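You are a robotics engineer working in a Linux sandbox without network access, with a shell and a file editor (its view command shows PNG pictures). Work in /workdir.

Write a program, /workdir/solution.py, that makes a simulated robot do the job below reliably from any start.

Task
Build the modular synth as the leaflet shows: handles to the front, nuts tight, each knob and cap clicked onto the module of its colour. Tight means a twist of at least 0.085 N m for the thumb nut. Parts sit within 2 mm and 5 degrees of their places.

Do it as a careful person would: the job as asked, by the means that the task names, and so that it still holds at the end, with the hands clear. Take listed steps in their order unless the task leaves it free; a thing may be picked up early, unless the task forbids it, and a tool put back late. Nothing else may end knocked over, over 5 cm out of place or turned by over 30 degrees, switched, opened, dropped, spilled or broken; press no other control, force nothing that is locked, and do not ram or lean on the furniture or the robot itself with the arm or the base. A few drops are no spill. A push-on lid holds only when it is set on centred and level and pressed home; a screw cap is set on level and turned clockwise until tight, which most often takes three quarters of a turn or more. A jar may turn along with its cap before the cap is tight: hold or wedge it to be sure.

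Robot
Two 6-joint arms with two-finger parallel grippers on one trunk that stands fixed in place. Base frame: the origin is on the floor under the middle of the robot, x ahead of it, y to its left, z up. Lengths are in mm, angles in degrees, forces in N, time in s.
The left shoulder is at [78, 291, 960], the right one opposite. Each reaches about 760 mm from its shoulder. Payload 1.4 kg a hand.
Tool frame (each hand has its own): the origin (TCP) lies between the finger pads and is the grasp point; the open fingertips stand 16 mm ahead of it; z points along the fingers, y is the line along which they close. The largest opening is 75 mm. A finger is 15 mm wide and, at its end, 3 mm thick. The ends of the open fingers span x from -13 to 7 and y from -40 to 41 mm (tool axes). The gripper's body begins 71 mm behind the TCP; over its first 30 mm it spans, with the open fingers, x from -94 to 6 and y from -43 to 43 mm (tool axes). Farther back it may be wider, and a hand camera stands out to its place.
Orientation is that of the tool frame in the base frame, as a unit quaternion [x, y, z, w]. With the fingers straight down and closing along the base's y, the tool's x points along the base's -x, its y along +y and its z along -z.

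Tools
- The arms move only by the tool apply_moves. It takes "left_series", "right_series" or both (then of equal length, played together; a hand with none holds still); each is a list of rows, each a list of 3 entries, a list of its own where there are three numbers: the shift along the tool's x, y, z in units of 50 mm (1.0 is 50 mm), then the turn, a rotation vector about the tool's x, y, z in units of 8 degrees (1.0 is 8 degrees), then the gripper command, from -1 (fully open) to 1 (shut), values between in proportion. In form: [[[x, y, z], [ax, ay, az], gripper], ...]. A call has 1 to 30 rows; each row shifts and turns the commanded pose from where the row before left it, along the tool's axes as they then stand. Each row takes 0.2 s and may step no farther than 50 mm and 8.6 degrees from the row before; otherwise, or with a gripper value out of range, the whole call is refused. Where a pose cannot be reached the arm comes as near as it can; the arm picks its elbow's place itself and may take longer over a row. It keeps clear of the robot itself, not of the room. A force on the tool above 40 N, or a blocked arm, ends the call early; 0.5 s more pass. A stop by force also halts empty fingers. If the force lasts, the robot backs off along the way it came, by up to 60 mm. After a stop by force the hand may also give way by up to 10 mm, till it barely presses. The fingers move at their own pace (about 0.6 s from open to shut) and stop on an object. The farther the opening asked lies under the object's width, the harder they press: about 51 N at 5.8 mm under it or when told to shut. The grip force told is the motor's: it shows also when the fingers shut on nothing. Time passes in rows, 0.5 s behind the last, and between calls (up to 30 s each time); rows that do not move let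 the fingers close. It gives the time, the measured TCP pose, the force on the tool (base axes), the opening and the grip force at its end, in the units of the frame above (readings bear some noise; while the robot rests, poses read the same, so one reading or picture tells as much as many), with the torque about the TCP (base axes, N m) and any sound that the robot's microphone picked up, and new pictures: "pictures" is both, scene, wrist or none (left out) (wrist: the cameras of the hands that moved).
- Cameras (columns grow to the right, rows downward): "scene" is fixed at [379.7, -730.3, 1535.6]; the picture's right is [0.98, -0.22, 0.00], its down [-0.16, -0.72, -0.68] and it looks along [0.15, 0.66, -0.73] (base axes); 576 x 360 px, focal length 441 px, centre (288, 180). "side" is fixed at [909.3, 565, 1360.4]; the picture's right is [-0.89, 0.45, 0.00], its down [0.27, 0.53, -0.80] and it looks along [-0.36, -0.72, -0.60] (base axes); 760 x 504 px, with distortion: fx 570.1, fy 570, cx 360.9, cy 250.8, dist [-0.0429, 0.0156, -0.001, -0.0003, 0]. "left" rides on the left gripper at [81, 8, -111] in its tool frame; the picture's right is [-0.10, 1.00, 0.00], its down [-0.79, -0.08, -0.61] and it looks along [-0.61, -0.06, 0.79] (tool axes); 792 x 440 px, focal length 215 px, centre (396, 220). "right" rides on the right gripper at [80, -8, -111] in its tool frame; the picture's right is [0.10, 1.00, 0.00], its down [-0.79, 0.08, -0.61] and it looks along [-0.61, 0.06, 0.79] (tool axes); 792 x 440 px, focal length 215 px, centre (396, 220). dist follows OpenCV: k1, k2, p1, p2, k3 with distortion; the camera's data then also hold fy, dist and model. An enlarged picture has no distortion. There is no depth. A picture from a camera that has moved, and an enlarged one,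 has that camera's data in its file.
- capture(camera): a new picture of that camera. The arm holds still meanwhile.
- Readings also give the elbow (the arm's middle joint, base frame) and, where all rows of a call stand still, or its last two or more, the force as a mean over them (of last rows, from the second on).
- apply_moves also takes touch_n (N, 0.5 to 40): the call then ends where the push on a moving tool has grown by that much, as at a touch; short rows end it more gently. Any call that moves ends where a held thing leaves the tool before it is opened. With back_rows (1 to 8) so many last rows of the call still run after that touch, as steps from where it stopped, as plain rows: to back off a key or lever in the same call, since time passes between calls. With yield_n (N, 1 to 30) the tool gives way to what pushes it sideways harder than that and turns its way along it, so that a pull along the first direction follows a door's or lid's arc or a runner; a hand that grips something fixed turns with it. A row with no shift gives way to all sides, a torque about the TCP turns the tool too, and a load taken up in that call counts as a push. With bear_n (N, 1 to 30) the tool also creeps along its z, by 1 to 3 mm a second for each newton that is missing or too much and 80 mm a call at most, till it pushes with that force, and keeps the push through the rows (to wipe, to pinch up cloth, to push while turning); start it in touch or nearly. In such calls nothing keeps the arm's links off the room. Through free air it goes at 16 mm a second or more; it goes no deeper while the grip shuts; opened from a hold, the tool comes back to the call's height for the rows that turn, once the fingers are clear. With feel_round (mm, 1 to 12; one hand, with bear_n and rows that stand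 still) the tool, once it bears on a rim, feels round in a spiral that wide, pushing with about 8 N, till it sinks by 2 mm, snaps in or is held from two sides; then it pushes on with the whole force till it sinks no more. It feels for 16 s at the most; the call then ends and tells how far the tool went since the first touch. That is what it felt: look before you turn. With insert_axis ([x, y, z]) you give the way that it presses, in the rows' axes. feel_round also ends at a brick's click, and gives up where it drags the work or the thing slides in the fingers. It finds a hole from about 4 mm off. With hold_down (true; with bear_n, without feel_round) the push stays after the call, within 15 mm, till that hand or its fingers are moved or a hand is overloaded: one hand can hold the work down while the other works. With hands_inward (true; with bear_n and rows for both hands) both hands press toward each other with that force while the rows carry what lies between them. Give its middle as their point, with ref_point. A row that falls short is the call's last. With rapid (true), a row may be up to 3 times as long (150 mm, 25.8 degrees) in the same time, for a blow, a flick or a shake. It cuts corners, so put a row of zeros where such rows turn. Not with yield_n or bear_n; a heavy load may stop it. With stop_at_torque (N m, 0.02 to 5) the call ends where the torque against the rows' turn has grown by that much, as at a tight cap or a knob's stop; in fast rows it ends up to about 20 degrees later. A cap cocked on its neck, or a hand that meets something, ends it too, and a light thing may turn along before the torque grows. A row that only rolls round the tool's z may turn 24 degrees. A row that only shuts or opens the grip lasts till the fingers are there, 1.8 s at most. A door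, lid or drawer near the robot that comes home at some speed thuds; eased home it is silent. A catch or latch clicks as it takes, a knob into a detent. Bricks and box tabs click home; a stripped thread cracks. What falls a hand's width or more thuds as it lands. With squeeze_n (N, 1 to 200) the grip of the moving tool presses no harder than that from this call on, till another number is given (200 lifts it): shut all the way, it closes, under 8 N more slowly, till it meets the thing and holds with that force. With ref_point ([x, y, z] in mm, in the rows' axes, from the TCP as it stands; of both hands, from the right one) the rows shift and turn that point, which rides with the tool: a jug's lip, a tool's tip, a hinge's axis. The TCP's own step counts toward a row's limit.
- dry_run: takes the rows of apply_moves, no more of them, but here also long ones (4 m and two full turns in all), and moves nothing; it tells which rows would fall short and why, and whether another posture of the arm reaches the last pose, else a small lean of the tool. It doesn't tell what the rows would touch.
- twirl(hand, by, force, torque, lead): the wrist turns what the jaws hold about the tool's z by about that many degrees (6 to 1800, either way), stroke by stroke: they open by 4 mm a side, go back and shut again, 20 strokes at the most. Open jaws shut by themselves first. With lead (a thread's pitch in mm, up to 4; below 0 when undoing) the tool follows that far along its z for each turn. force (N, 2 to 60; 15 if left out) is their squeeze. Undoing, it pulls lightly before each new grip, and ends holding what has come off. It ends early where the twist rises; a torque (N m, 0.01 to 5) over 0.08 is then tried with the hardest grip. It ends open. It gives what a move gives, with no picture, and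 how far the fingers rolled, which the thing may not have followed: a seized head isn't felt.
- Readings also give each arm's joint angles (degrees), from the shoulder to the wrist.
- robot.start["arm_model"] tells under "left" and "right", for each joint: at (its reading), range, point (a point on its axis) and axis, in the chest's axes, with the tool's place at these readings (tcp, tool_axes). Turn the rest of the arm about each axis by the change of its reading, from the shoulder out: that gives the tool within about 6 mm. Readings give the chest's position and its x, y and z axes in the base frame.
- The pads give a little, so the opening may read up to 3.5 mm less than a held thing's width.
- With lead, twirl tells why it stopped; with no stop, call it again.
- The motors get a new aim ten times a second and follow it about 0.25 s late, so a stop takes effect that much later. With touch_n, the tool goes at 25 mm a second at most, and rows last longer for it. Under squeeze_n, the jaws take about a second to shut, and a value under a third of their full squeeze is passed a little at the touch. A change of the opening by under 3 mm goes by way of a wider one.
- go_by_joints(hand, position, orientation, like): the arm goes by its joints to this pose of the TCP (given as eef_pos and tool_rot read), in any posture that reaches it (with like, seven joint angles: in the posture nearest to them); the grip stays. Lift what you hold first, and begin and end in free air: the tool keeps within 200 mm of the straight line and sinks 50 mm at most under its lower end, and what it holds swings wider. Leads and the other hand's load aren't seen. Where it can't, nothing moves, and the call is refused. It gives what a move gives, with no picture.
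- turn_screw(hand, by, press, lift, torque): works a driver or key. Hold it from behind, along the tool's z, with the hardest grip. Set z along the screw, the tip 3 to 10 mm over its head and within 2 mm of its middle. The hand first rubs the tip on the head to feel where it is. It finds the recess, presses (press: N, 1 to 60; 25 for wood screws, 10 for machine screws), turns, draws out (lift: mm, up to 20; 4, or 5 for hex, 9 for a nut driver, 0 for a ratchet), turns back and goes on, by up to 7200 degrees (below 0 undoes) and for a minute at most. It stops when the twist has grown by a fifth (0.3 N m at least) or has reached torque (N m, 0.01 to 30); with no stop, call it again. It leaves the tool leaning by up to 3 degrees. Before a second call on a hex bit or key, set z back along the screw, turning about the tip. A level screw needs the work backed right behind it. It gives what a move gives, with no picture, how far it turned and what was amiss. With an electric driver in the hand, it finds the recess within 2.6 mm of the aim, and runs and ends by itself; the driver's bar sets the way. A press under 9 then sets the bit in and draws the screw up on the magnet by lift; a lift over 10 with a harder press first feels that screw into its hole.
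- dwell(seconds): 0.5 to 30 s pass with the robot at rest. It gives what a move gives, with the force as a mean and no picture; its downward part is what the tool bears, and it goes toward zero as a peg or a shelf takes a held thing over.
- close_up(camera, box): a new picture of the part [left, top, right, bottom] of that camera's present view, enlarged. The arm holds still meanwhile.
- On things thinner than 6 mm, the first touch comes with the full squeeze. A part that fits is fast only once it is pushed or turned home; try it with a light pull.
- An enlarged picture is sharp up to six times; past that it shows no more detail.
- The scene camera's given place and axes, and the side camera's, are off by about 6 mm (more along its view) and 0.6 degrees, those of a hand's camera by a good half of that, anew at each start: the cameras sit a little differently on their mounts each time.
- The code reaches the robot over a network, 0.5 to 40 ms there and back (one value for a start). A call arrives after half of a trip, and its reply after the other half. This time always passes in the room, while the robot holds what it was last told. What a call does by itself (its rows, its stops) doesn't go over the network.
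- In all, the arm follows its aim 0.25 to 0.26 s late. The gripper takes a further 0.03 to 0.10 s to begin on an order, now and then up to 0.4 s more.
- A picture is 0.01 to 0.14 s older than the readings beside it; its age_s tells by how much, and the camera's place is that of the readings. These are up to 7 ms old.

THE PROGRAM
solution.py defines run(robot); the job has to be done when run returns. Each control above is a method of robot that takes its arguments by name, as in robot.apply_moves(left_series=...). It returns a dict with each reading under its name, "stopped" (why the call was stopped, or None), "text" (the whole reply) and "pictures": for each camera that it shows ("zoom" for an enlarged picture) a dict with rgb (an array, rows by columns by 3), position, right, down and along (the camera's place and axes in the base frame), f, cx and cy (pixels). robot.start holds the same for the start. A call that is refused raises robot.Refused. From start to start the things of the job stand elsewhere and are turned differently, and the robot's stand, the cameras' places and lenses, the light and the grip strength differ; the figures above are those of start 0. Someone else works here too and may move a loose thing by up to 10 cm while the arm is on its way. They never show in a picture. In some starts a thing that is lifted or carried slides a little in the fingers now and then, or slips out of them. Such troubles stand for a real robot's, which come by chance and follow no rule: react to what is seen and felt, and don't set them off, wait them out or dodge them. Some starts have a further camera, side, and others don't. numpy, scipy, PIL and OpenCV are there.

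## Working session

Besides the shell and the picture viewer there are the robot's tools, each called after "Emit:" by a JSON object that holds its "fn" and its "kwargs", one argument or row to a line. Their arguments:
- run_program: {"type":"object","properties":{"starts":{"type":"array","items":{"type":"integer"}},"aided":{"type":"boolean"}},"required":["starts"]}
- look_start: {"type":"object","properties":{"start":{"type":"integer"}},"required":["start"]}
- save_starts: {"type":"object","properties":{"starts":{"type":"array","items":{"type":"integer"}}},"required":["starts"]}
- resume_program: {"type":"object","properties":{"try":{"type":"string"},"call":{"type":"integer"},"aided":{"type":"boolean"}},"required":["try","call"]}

Start 0 reads:
clock: 0.0
left_eef_pos: [297.2, 152.6, 974.8]
left_tool_rot: [0.005, 1.0, -0.005, 0.001]
left_contact_force: [-0.7, 0.8, -0.9]
left_torque: [-0.02, 0.01, 0.04]
left_grip_width: 75.0
left_gripper_force: 0.0
left_joint angles: [27.5, 9.6, 0.0, 95.3, 74.7, 89.5, 26.9]
left_elbow: [117.0, 267.2, 1219.4]
right_eef_pos: [265.3, -459.7, 974.8]
right_tool_rot: [0.005, 1.0, -0.004, -0.001]
right_contact_force: [-0.1, -1.2, 0.4]
right_torque: [-0.02, 0.0, -0.02]
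right_grip_width: 74.9
right_gripper_force: 0.1
right_joint angles: [-32.5, 5.0, 0.0, 100.6, 74.2, 90.5, -31.9]
right_elbow: [95.8, -321.6, 1223.9]
chest position: [0.0, -0.3, 959.9]
chest axes: [[1.0, 0.0004, 0.0], [-0.0004, 1.0, 0.0], [0.0, 0.0, 1.0]]
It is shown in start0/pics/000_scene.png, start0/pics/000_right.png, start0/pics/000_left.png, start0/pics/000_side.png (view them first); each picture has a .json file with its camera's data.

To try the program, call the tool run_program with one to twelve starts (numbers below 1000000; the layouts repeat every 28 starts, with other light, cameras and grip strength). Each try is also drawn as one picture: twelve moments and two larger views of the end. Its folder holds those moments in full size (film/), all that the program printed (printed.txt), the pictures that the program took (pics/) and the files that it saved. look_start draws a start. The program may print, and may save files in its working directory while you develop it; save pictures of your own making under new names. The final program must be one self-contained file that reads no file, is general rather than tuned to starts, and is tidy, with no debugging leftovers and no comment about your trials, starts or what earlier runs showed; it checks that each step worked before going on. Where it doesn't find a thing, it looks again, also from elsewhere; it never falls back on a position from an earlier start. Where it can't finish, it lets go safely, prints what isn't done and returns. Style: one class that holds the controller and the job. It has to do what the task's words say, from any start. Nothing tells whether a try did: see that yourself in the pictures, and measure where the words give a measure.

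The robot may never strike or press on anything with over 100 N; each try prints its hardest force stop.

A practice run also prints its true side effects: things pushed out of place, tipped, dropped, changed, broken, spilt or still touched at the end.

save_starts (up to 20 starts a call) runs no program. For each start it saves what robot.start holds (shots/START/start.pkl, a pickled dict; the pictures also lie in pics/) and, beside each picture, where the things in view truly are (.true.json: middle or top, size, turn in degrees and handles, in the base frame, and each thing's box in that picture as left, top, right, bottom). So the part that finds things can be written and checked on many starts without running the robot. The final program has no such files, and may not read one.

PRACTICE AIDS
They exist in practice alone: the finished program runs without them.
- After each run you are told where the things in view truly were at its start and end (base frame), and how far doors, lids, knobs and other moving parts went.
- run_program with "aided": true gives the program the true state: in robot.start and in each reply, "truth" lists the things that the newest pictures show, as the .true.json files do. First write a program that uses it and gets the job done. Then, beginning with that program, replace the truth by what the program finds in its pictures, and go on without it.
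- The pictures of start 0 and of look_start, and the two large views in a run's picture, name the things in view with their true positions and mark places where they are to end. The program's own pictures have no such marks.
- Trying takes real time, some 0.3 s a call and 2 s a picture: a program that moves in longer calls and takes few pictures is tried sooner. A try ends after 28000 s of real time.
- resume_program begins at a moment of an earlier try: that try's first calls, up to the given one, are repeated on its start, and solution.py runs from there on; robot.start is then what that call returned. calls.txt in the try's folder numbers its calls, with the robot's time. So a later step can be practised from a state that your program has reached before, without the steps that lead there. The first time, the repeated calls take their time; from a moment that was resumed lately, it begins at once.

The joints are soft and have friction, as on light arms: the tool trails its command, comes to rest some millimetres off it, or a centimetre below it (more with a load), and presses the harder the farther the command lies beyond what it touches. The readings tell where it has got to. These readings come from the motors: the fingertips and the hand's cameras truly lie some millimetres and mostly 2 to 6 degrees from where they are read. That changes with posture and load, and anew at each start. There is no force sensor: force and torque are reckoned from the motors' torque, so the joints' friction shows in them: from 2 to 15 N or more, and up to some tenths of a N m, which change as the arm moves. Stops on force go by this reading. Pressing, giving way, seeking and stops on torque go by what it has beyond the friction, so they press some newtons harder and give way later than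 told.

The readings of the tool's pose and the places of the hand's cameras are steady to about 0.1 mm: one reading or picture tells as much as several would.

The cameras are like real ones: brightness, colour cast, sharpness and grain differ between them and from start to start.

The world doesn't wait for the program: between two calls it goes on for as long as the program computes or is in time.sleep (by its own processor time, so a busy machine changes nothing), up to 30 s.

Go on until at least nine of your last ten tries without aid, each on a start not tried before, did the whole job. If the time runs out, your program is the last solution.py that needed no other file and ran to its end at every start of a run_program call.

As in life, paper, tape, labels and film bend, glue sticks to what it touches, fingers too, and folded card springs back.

```bash
cd /workdir; ls -laR . | head -50; cat start0/pics/*.json; nproc; free -g; python3 -c "import cv2, scipy, numpy; print(cv2.__version__, scipy.__version__, numpy.__version__)"
```

```text
.:
total 16
drwxr-xr-x  4 agent agent 4096 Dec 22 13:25 .
drwxr-xr-x 22 root  root  4096 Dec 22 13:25 ..
drwxr-xr-x  2 agent agent 4096 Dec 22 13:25 pics
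drwxr-xr-x  3 agent agent 4096 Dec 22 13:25 start0

./pics:
total 8
drwxr-xr-x 2 agent agent 4096 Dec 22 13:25 .
drwxr-xr-x 4 agent agent 4096 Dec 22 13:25 ..

./start0:
total 12
drwxr-xr-x 3 agent agent 4096 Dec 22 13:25 .
drwxr-xr-x 4 agent agent 4096 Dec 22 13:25 ..
drwxr-xr-x 2 agent agent 4096 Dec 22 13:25 pics

./start0/pics:
total 1748
drwxr-xr-x 2 agent agent   4096 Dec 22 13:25 .
drwxr-xr-x 3 agent agent   4096 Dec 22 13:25 ..
-rw-r--r-- 1 agent agent    198 Jan  1  1970 000_left.json
-rw-r--r-- 1 agent agent 440587 Jan  1  1970 000_left.png
-rw-r--r-- 1 agent agent    197 Jan  1  1970 000_right.json
-rw-r--r-- 1 agent agent 449494 Jan  1  1970 000_right.png
-rw-r--r-- 1 agent agent    196 Jan  1  1970 000_scene.json
-rw-r--r-- 1 agent agent 321127 Jan  1  1970 000_scene.png
-rw-r--r-- 1 agent agent    274 Jan  1  1970 000_side.json
-rw-r--r-- 1 agent agent 546337 Jan  1  1970 000_side.png
{"position": [216.2, 162.0, 1085.9], "right": [0.1077, 0.9942, -0.0085], "down": [0.7836, -0.0796, 0.6161], "along": [0.6118, -0.0731, -0.7876], "f": 215.2, "cx": 396.0, "cy": 220.0, "age_s": 0.026}{"position": [185.0, -465.0, 1085.3], "right": [-0.0865, 0.9962, -0.0075], "down": [0.7878, 0.073, 0.6116], "along": [0.6099, 0.0469, -0.7911], "f": 215.2, "cx": 396.0, "cy": 220.0, "age_s": 0.018}{"position": [379.7, -730.3, 1535.6], "right": [0.9764, -0.2162, 0.0], "down": [-0.1585, -0.7161, -0.6797], "along": [0.1469, 0.6637, -0.7335], "f": 440.7, "cx": 288.0, "cy": 180.0, "age_s": 0.02}{"position": [909.3, 565.0, 1360.4], "right": [-0.8942, 0.4477, 0.0], "down": [0.2676, 0.5344, -0.8018], "along": [-0.359, -0.7169, -0.5976], "f": 570.1, "cx": 360.9, "cy": 250.8, "fy": 570.0, "dist": [-0.0429, 0.0156, -0.001, -0.0003, 0], "model": "radial", "age_s": 0.014}2
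               total        used        free      shared  buff/cache   available
Mem:               3           0           3           0           0           3
Swap:              0           0           0
4.12.0 1.16.1 2.3.5
```

View /workdir/start0/pics/000_scene.png

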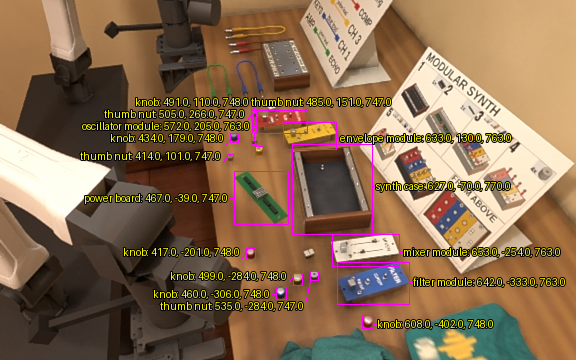

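View /workdir/start0/pics/000_right.png

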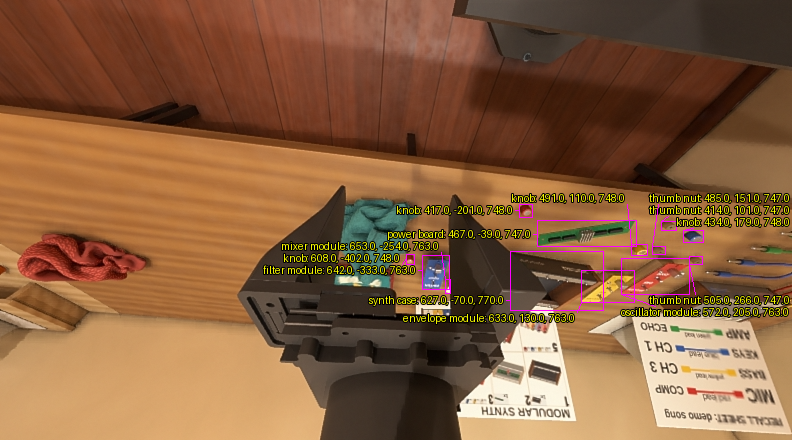

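View /workdir/start0/pics/000_left.png

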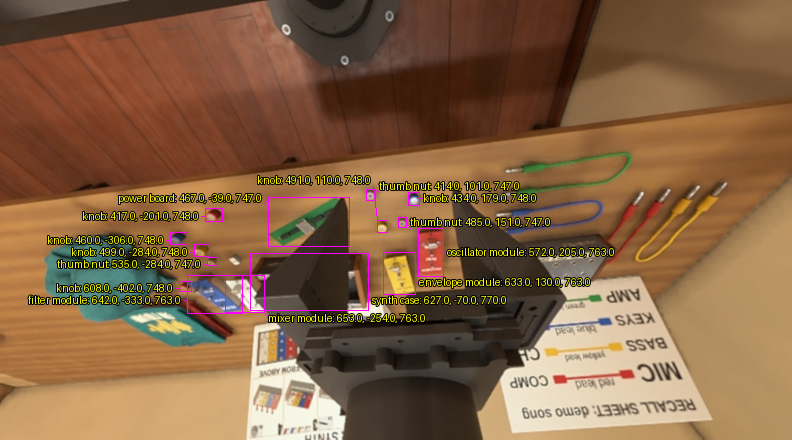

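View /workdir/start0/pics/000_side.png

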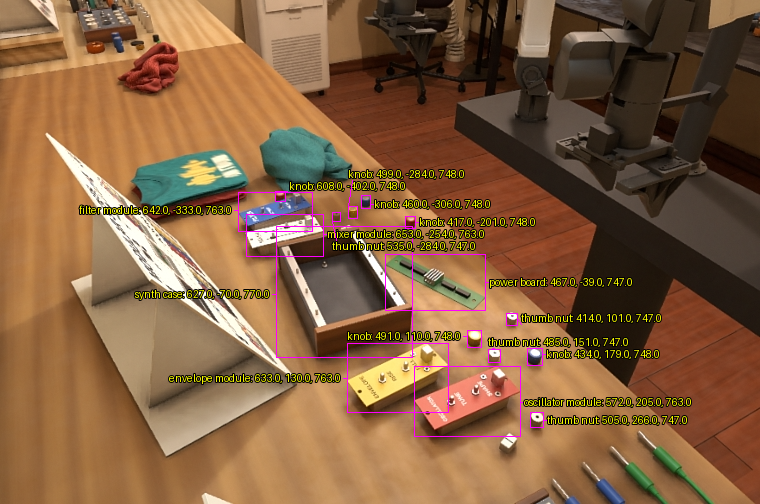

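```bash
cd /workdir; cat > solution.py <<'E'
import numpy as np, json, pickle
from PIL import Image
def run(robot):
    s=robot.start
    for k,v in s.items():
        if k!='pictures': print(k, v)
    print([m for m in dir(robot)])
    def cu(c,b,n):
        r=robot.close_up(camera=c,box=b)
        z=r['pictures']['zoom']
        print(n,{k:v for k,v in z.items() if k!='rgb'},z['rgb'].shape, r['text'])
        Image.fromarray(z['rgb']).save(n+'.png')
    cu('scene',[370,40,576,280],'leaf')
    cu('scene',[385,50,485,150],'leaf1')
    cu('scene',[460,90,560,190],'leaf2')
    cu('scene',[375,100,475,200],'leaf3')
    cu('scene',[410,170,510,270],'leaf4')
    cu('scene',[280,140,380,240],'case')
    cu('side',[270,210,420,360],'case2')
    cu('side',[340,310,560,460],'mods')
    cu('side',[380,240,500,320],'board')
    cu('side',[230,180,430,260],'mods2')
E
```

```text
(no output)
```

Emit:
{"fn": "run_program", "kwargs": {
  "starts": [0],
  "aided": true
}}

```text
start 0: the program ran to its end; ended at 2 s after 10 calls; force stops 0; side effects: none; picture: runs/001_start0/film.png
truly, at the start (base frame, mm): synth case middle [627.0, -70.0, 770.0], turned -96.0 degrees; power board middle [467.0, -39.0, 747.0], turned 113.0 degrees; oscillator module middle [572.0, 205.0, 763.0], turned -90.0 degrees; filter module middle [642.0, -333.0, 763.0], turned -86.0 degrees; envelope module middle [633.0, 130.0, 763.0], turned -85.0 degrees; mixer module middle [653.0, -254.0, 763.0], turned -94.0 degrees; thumb nut middle [535.0, -284.0, 747.0], turned -139.0 degrees; thumb nut middle [505.0, 266.0, 747.0], turned -160.0 degrees; thumb nut middle [414.0, 101.0, 747.0], turned -101.0 degrees; thumb nut middle [485.0, 151.0, 747.0], turned 93.0 degrees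; knob middle [417.0, -201.0, 748.0], turned -65.0 degrees; knob middle [608.0, -402.0, 748.0], turned -103.0 degrees; knob middle [460.0, -306.0, 748.0], turned -117.0 degrees; knob middle [434.0, 179.0, 748.0], turned -80.0 degrees; knob middle [491.0, 110.0, 748.0], turned -62.0 degrees; knob middle [499.0, -284.0, 748.0], turned -94.0 degrees
truly, at the end (base frame, mm): synth case middle [627.0, -70.0, 770.0], turned -96.0 degrees; power board middle [467.0, -39.0, 747.0], turned 113.0 degrees; oscillator module middle [572.0, 205.0, 763.0], turned -90.0 degrees; filter module middle [642.0, -333.0, 763.0], turned -86.0 degrees; envelope module middle [633.0, 130.0, 763.0], turned -85.0 degrees; mixer module middle [653.0, -254.0, 763.0], turned -94.0 degrees; thumb nut middle [535.0, -284.0, 747.0], turned -139.0 degrees; thumb nut middle [505.0, 266.0, 747.0], turned -160.0 degrees; thumb nut middle [414.0, 101.0, 747.0], turned -101.0 degrees; thumb nut middle [485.0, 151.0, 747.0], turned 93.0 degrees; knob middle [417.0, -201.0, 748.0], turned -65.0 degrees; knob middle [608.0, -402.0, 748.0], turned -103.0 degrees; knob middle [460.0, -306.0, 748.0], turned -117.0 degrees; knob middle [434.0, 179.0, 748.0], turned -80.0 degrees; knob middle [491.0, 110.0, 748.0], turned -62.0 degrees; knob middle [499.0, -284.0, 748.0], turned -94.0 degrees
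.2, 'cy': 468.0, 'age_s': 0.026} (360, 576, 3) 3.60 times; it has an f, cx and cy of its own
leaf2 {'position': array([ 379.7, -730.3, 1535.6]), 'right': array([ 0.9764, -0.2162,  0.    ]), 'down': array([-0.1585, -0.7161, -0.6797]), 'along': array([ 0.1469,  0.6637, -0.7335]), 'f': 1586.6, 'cx': -460.8, 'cy': 324.0, 'age_s': 0.019} (360, 576, 3) 3.60 times; it has an f, cx and cy of its own
leaf3 {'position': array([ 379.7, -730.3, 1535.6]), 'right': array([ 0.9764, -0.2162,  0.    ]), 'down': array([-0.1585, -0.7161, -0.6797]), 'along': array([ 0.1469,  0.6637, -0.7335]), 'f': 1586.6, 'cx': -205.2, 'cy': 288.0, 'age_s': 0.026} (360, 576, 3) 3.60 times; it has an f, cx and cy of its own
leaf4 {'position': array([ 379.7, -730.3, 1535.6]), 'right': array([ 0.9764, -0.2162,  0.    ]), 'down': array([-0.1585, -0.7161, -0.6797]), 'along': array([ 0.1469,  0.6637, -0.7335]), 'f': 1586.6, 'cx': -331.2, 'cy': 36.0, 'age_s': 0.032} (360, 576, 3) 3.60 times; it has an f, cx and cy of its own
case {'position': array([ 379.7, -730.3, 1535.6]), 'right': array([ 0.9764, -0.2162,  0.    ]), 'down': array([-0.1585, -0.7161, -0.6797]), 'along': array([ 0.1469,  0.6637, -0.7335]), 'f': 1586.6, 'cx': 136.8, 'cy': 144.0, 'age_s': 0.029} (360, 576, 3) 3.60 times; it has an f, cx and cy of its own
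case2 {'position': array([ 909.3,  565. , 1360.4]), 'right': array([-0.8942,  0.4477,  0.    ]), 'down': array([ 0.2676,  0.5344, -0.8018]), 'along': array([-0.359 , -0.7169, -0.5976]), 'f': 1911.6, 'cx': 433.5, 'cy': 136.9, 'age_s': 0.04} (505, 760, 3) 3.35 times; it has an f, cx and cy of its own
mods {'position': array([ 909.3,  565. , 1360.4]), 'right': array([-0.8942,  0.4477,  0.    ]), 'down': array([ 0.2676,  0.5344, -0.8018]), 'along': array([-0.359 , -0.7169, -0.5976]), 'f': 1885.6, 'cx': 81.6, 'cy': -195.9, 'age_s': 0.036} (505, 760, 3) 3.31 times; it has an f, cx and cy of its own
board {'position': array([ 909.3,  565. , 1360.4]), 'right': array([-0.8942,  0.4477,  0.    ]), 'down': array([ 0.2676,  0.5344, -0.8018]), 'along': array([-0.359 , -0.7169, -0.5976]), 'f': 3580.1, 'cx': -118.7, 'cy': 67.8, 'age_s': 0.029} (505, 760, 3) 6.28 times; it has an f, cx and cy of its own
mods2 {'position': array([ 909.3,  565. , 1360.4]), 'right': array([-0.8942,  0.4477,  0.    ]), 'down': array([ 0.2676,  0.5344, -0.8018]), 'along': array([-0.359 , -0.7169, -0.5976]), 'f': 2161.8, 'cx': 497.6, 'cy': 369.2, 'age_s': 0.045} (505, 760, 3) 3.79 times; it has an f, cx and cy of its own
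```

Emit:
{"fn": "save_starts", "kwargs": {
  "starts": [0,1,2,3,4,5,6,7,8,9,10,11,12,13]
}}

```text
shots/0: start.pkl, pics/000_scene.true.json, pics/000_right.true.json, pics/000_left.true.json, pics/000_side.true.json
shots/1: start.pkl, pics/000_scene.true.json, pics/000_right.true.json, pics/000_left.true.json, pics/000_side.true.json
shots/2: start.pkl, pics/000_scene.true.json, pics/000_right.true.json, pics/000_left.true.json, pics/000_side.true.json
shots/3: start.pkl, pics/000_scene.true.json, pics/000_right.true.json, pics/000_left.true.json, pics/000_side.true.json
shots/4: start.pkl, pics/000_scene.true.json, pics/000_right.true.json, pics/000_left.true.json, pics/000_side.true.json
shots/5: start.pkl, pics/000_scene.true.json, pics/000_right.true.json, pics/000_left.true.json, pics/000_side.true.json
shots/6: start.pkl, pics/000_scene.true.json, pics/000_right.true.json, pics/000_left.true.json, pics/000_side.true.json
shots/7: start.pkl, pics/000_scene.true.json, pics/000_right.true.json, pics/000_left.true.json, pics/000_side.true.json
shots/8: start.pkl, pics/000_scene.true.json, pics/000_right.true.json, pics/000_left.true.json, pics/000_side.true.json
shots/9: start.pkl, pics/000_scene.true.json, pics/000_right.true.json, pics/000_left.true.json, pics/000_side.true.json
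shots/10: start.pkl, pics/000_scene.true.json, pics/000_right.true.json, pics/000_left.true.json, pics/000_side.true.json
shots/11: start.pkl, pics/000_scene.true.json, pics/000_right.true.json, pics/000_left.true.json, pics/000_side.true.json
shots/12: start.pkl, pics/000_scene.true.json, pics/000_right.true.json, pics/000_left.true.json, pics/000_side.true.json
shots/13: start.pkl, pics/000_scene.true.json, pics/000_right.true.json, pics/000_left.true.json, pics/000_side.true.json
```

```bash
cd /workdir; ls -R runs/001_start0 | head -60; cat runs/001_start0/printed.txt | cut -c1-5000 | head -40; cat runs/001_start0/calls.txt; cat shots/0/pics/000_scene.true.json
```

```text
runs/001_start0:
board.png
calls.txt
case.png
case2.png
film
film.png
leaf.png
leaf1.png
leaf2.png
leaf3.png
leaf4.png
mods.png
mods2.png
pics
printed.txt
solution.py

runs/001_start0/film:
00_0s.png
01_0s.png
02_0s.png
03_0s.png
04_0s.png
05_0s.png
06_2s.png
07_2s.png
08_2s.png
09_2s.png
10_2s.png
11_2s.png

runs/001_start0/pics:
000_left.json
000_left.png
000_right.json
000_right.png
000_scene.json
000_scene.png
000_side.json
000_side.png
001_zoom.json
001_zoom.png
002_zoom.json
002_zoom.png
003_zoom.json
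003_zoom.png
004_zoom.json
004_zoom.png
005_zoom.json
005_zoom.png
006_zoom.json
006_zoom.png
007_zoom.json
007_zoom.png
008_zoom.json
008_zoom.png
009_zoom.json
009_zoom.png
010_zoom.json
stopped None
text clock: 0.0
left_eef_pos: [297.2, 152.6, 974.8]
left_tool_rot: [0.005, 1.0, -0.005, 0.001]
left_contact_force: [-0.7, 0.8, -0.9]
left_torque: [-0.02, 0.01, 0.04]
left_grip_width: 75.0
left_gripper_force: 0.0
left_joint angles: [27.5, 9.6, 0.0, 95.3, 74.7, 89.5, 26.9]
left_elbow: [117.0, 267.2, 1219.4]
right_eef_pos: [265.3, -459.7, 974.8]
right_tool_rot: [0.005, 1.0, -0.004, -0.001]
right_contact_force: [-0.1, -1.2, 0.4]
right_torque: [-0.02, 0.0, -0.02]
right_grip_width: 74.9
right_gripper_force: 0.1
right_joint angles: [-32.5, 5.0, 0.0, 100.6, 74.2, 90.5, -31.9]
right_elbow: [95.8, -321.6, 1223.9]
chest position: [0.0, -0.3, 959.9]
chest axes: [[1.0, 0.0004, 0.0], [-0.0004, 1.0, 0.0], [0.0, 0.0, 1.0]]
clock 0.0
left_eef_pos [297.2, 152.6, 974.8]
left_tool_rot [0.005, 1.0, -0.005, 0.001]
left_contact_force [-0.7, 0.8, -0.9]
left_torque [-0.02, 0.01, 0.04]
left_grip_width 75.0
left_gripper_force 0.0
left_joint angles [27.5, 9.6, 0.0, 95.3, 74.7, 89.5, 26.9]
left_elbow [117.0, 267.2, 1219.4]
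right_eef_pos [265.3, -459.7, 974.8]
right_tool_rot [0.005, 1.0, -0.004, -0.001]
right_contact_force [-0.1, -1.2, 0.4]
right_torque [-0.02, 0.0, -0.02]
right_grip_width 74.9
right_gripper_force 0.1
right_joint angles [-32.5, 5.0, 0.0, 100.6, 74.2, 90.5, -31.9]
right_elbow [95.8, -321.6, 1223.9]
chest position [0.0, -0.3, 959.9]
chest axes [[1.0, 0.0004, 0.0], [-0.0004, 1.0, 0.0], [0.0, 0.0, 1.0]]
truth [{'name': 'synth case', 'centre': [627.0, -70.0, 770.0], 'size': [229.0, 148.0, 61.0], 'yaw': -96.0, 'tilt': 0, 'foot_top_z': [740.0, 801.0]}, {'name': 'power board', 'centre': [467.0, -39.0, 747.0], 'size': [180.0, 40.0, 14.0], 'yaw': 113.0, 'tilt': 0, 'foot_top_z': [740.0, 754.0]}, {'name': 'oscillator module', 'centre': [572.0, 205.0, 763.0], 'size': [50.0, 132.0, 47.0], 'yaw': -90.0, 'tilt': 0, 'foot_top_z': [740.0, 787.0]}, {'name': 'filter module', 'centre': [642.0, -333.0, 763.0], 'size': [50.0, 132.0, 47.0], 'yaw': -86.0, 'tilt': 0, 'foot_top_z': [740.0, 787.0]}, {'name': 'envelope module', 'centre': [633.0, 130.0, 763.0], 'size': [50.0, 132.0, 47.0], 'yaw': -85.0, 'tilt': 0, 'foot_top_z': [740.0, 787.0]}, {'name': 'mixer module', 'centre': [653.0, -254.0, 763.0], 'size': [50.0, 132.0, 47.0], 'yaw': -94.0, 'tilt': 0, 'foot_top_z': [740.0, 787.0]}, {'name': 'thumb nut', 'centre': [535.0, -284.0, 747.0], 'size': [14.0, 14.0, 14.0], 'yaw': -139.0, 'tilt': 0, 'foot_top_z': [740.0, 754.0]}, {'name': 'thumb nut', 'centre': [505.0, 266.0, 747.0], 'size': [14.0, 14.0, 14.0], 'yaw': -160.0, 'tilt': 0, 'foot_top_z': [740.0, 754.0]}, {'name': 'thumb nut', 'centre': [414.0, 101.0, 747.0], 'size': [14.0, 14.0, 14.0], 'yaw': -101.0, 'tilt': 0, 'foot_top_z': [740.0, 754.0]}, {'name': 'thumb nut', 'centre': [485.0, 151.0, 747.0], 'size': [14.0, 14.0, 14.0], 'yaw': 93.0, 'tilt': 0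, 'foot_top_z': [740.0, 754.0]}, {'name': 'knob', 'centre': [417.0, -201.0, 748.0], 'size': [19.0, 19.0, 16.0], 'yaw': -65.0, 'tilt': 0, 'foot_top_z': [740.0, 756.0]}, {'name': 'knob', 'centre': [608.0, -402.0, 748.0], 'size': [19.0, 19.0, 16.0], 'yaw': -103.0, 'tilt': 0, 'foot_top_z': [740.0, 756.0]}, {'name': 'knob', 'centre': [460.0, -306.0, 748.0], 'size': [19.0, 19.0, 16.0], 'yaw': -117.0, 'tilt': 0, 'foot_top_z': [740.0, 756.0]}, {'name': 'knob', 'centre': [434.0, 179.0, 748.0], 'size': [19.0, 19.0, 16.0], 'yaw': -80.0, 'tilt': 0, 'foot_top_z': [740.0, 756.0]}, {'name': 'knob', 'centre': [491.0, 110.0, 748.0], 'size': [19.0, 19.0, 16.0], 'yaw': -62.0, 'tilt': 0, 'foot_top_z': [740.0, 756.0]}, {'name': 'knob', 'centre': [499.0, -284.0, 748.0], 'size': [19.0, 19.0, 16.0], 'yaw': -94.0, 'tilt': 0, 'foot_top_z': [740.0, 756.0]}]
1 0.1 s close_up
2 0.2 s close_up
3 0.4 s close_up
4 0.5 s close_up
5 0.7 s close_up
6 0.8 s close_up
7 1.0 s close_up
8 1.2 s close_up
9 1.6 s close_up
10 1.8 s close_up
{"time_s": 0.0, "things": [{"name": "synth case", "centre": [627.0, -70.0, 770.0], "size": [229.0, 148.0, 61.0], "yaw": -96.0, "tilt": 0, "foot_top_z": [740.0, 801.0], "box": [292, 144, 372, 234]}, {"name": "power board", "centre": [467.0, -39.0, 747.0], "size": [180.0, 40.0, 14.0], "yaw": 113.0, "tilt": 0, "foot_top_z": [740.0, 754.0], "box": [234, 171, 288, 224]}, {"name": "oscillator module", "centre": [572.0, 205.0, 763.0], "size": [50.0, 132.0, 47.0], "yaw": -90.0, "tilt": 0, "foot_top_z": [740.0, 787.0], "box": [256, 110, 307, 133]}, {"name": "filter module", "centre": [642.0, -333.0, 763.0], "size": [50.0, 132.0, 47.0], "yaw": -86.0, "tilt": 0, "foot_top_z": [740.0, 787.0], "box": [337, 262, 409, 304]}, {"name": "envelope module", "centre": [633.0, 130.0, 763.0], "size":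 [50.0, 132.0, 47.0], "yaw": -85.0, "tilt": 0, "foot_top_z": [740.0, 787.0], "box": [283, 122, 336, 149]}, {"name": "mixer module", "centre": [653.0, -254.0, 763.0], "size": [50.0, 132.0, 47.0], "yaw": -94.0, "tilt": 0, "foot_top_z": [740.0, 787.0], "box": [332, 234, 399, 266]}, {"name": "thumb nut", "centre": [535.0, -284.0, 747.0], "size": [14.0, 14.0, 14.0], "yaw": -139.0, "tilt": 0, "foot_top_z": [740.0, 754.0], "box": [310, 271, 318, 280]}, {"name": "thumb nut", "centre": [505.0, 266.0, 747.0], "size": [14.0, 14.0, 14.0], "yaw": -160.0, "tilt": 0, "foot_top_z": [740.0, 754.0], "box": [251, 110, 257, 117]}, {"name": "thumb nut", "centre": [414.0, 101.0, 747.0], "size": [14.0, 14.0, 14.0], "yaw": -101.0, "tilt": 0, "foot_top_z": [740.0, 754.0], "box": [227, 154, 233, 161]}, {"name": "thumb nut", "centre": [485.0, 151.0, 747.0], "size": [14.0, 14.0, 14.0], "yaw": 93.0, "tilt": 0, "foot_top_z": [740.0, 754.0], "box": [251, 137, 257, 144]}, {"name": "knob", "centre": [417.0, -201.0, 748.0], "size": [19.0, 19.0, 16.0], "yaw": -65.0, "tilt": 0, "foot_top_z": [740.0, 756.0], "box": [246, 248, 255, 259]}, {"name": "knob", "centre": [608.0, -402.0, 748.0], "size": [19.0, 19.0, 16.0], "yaw": -103.0, "tilt": 0, "foot_top_z": [740.0, 756.0], "box": [362, 315, 373, 328]}, {"name": "knob", "centre": [460.0, -306.0, 748.0], "size": [19.0, 19.0, 16.0], "yaw": -117.0, "tilt": 0, "foot_top_z": [740.0, 756.0], "box": [276, 287, 286, 299]}, {"name": "knob", "centre": [434.0, 179.0, 748.0], "size": [19.0, 19.0, 16.0], "yaw": -80.0, "tilt": 0, "foot_top_z": [740.0, 756.0], "box": [230, 133, 238, 142]}, {"name": "knob", "centre": [491.0, 110.0, 748.0], "size": [19.0, 19.0, 16.0], "yaw": -62.0, "tilt": 0, "foot_top_z": [740.0, 756.0], "box": [255, 146, 263, 155]}, {"name": "knob", "centre":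 [499.0, -284.0, 748.0], "size": [19.0, 19.0, 16.0], "yaw": -94.0, "tilt": 0, "foot_top_z": [740.0, 756.0], "box": [293, 273, 302, 285]}]}
```

```bash
cd /workdir; mkdir -p tmp; cat > mont.py <<'E'
import sys
from PIL import Image
def mont(files,out,cols=2,scale=1.0):
    ims=[Image.open(f).convert('RGB') for f in files]
    ims=[i.resize((int(i.width*scale),int(i.height*scale)),Image.LANCZOS) for i in ims]
    w=max(i.width for i in ims);h=max(i.height for i in ims)
    rows=(len(ims)+cols-1)//cols
    M=Image.new('RGB',(w*cols,h*rows))
    for k,i in enumerate(ims): M.paste(i,((k%cols)*w,(k//cols)*h))
    M.save(out)
if __name__=='__main__':
    mont(sys.argv[4:],sys.argv[1],int(sys.argv[2]),float(sys.argv[3]))
E
cd runs/001_start0; python3 ../../mont.py ../../tmp/a.png 2 1.5 leaf1.png leaf2.png leaf3.png leaf4.png;  python3 ../../mont.py ../../tmp/b.png 2 1.2 case2.png mods.png board.png mods2.png; python3 ../../mont.py ../../tmp/c.png 2 1.5 leaf.png case.png
```

```text
(no output)
```

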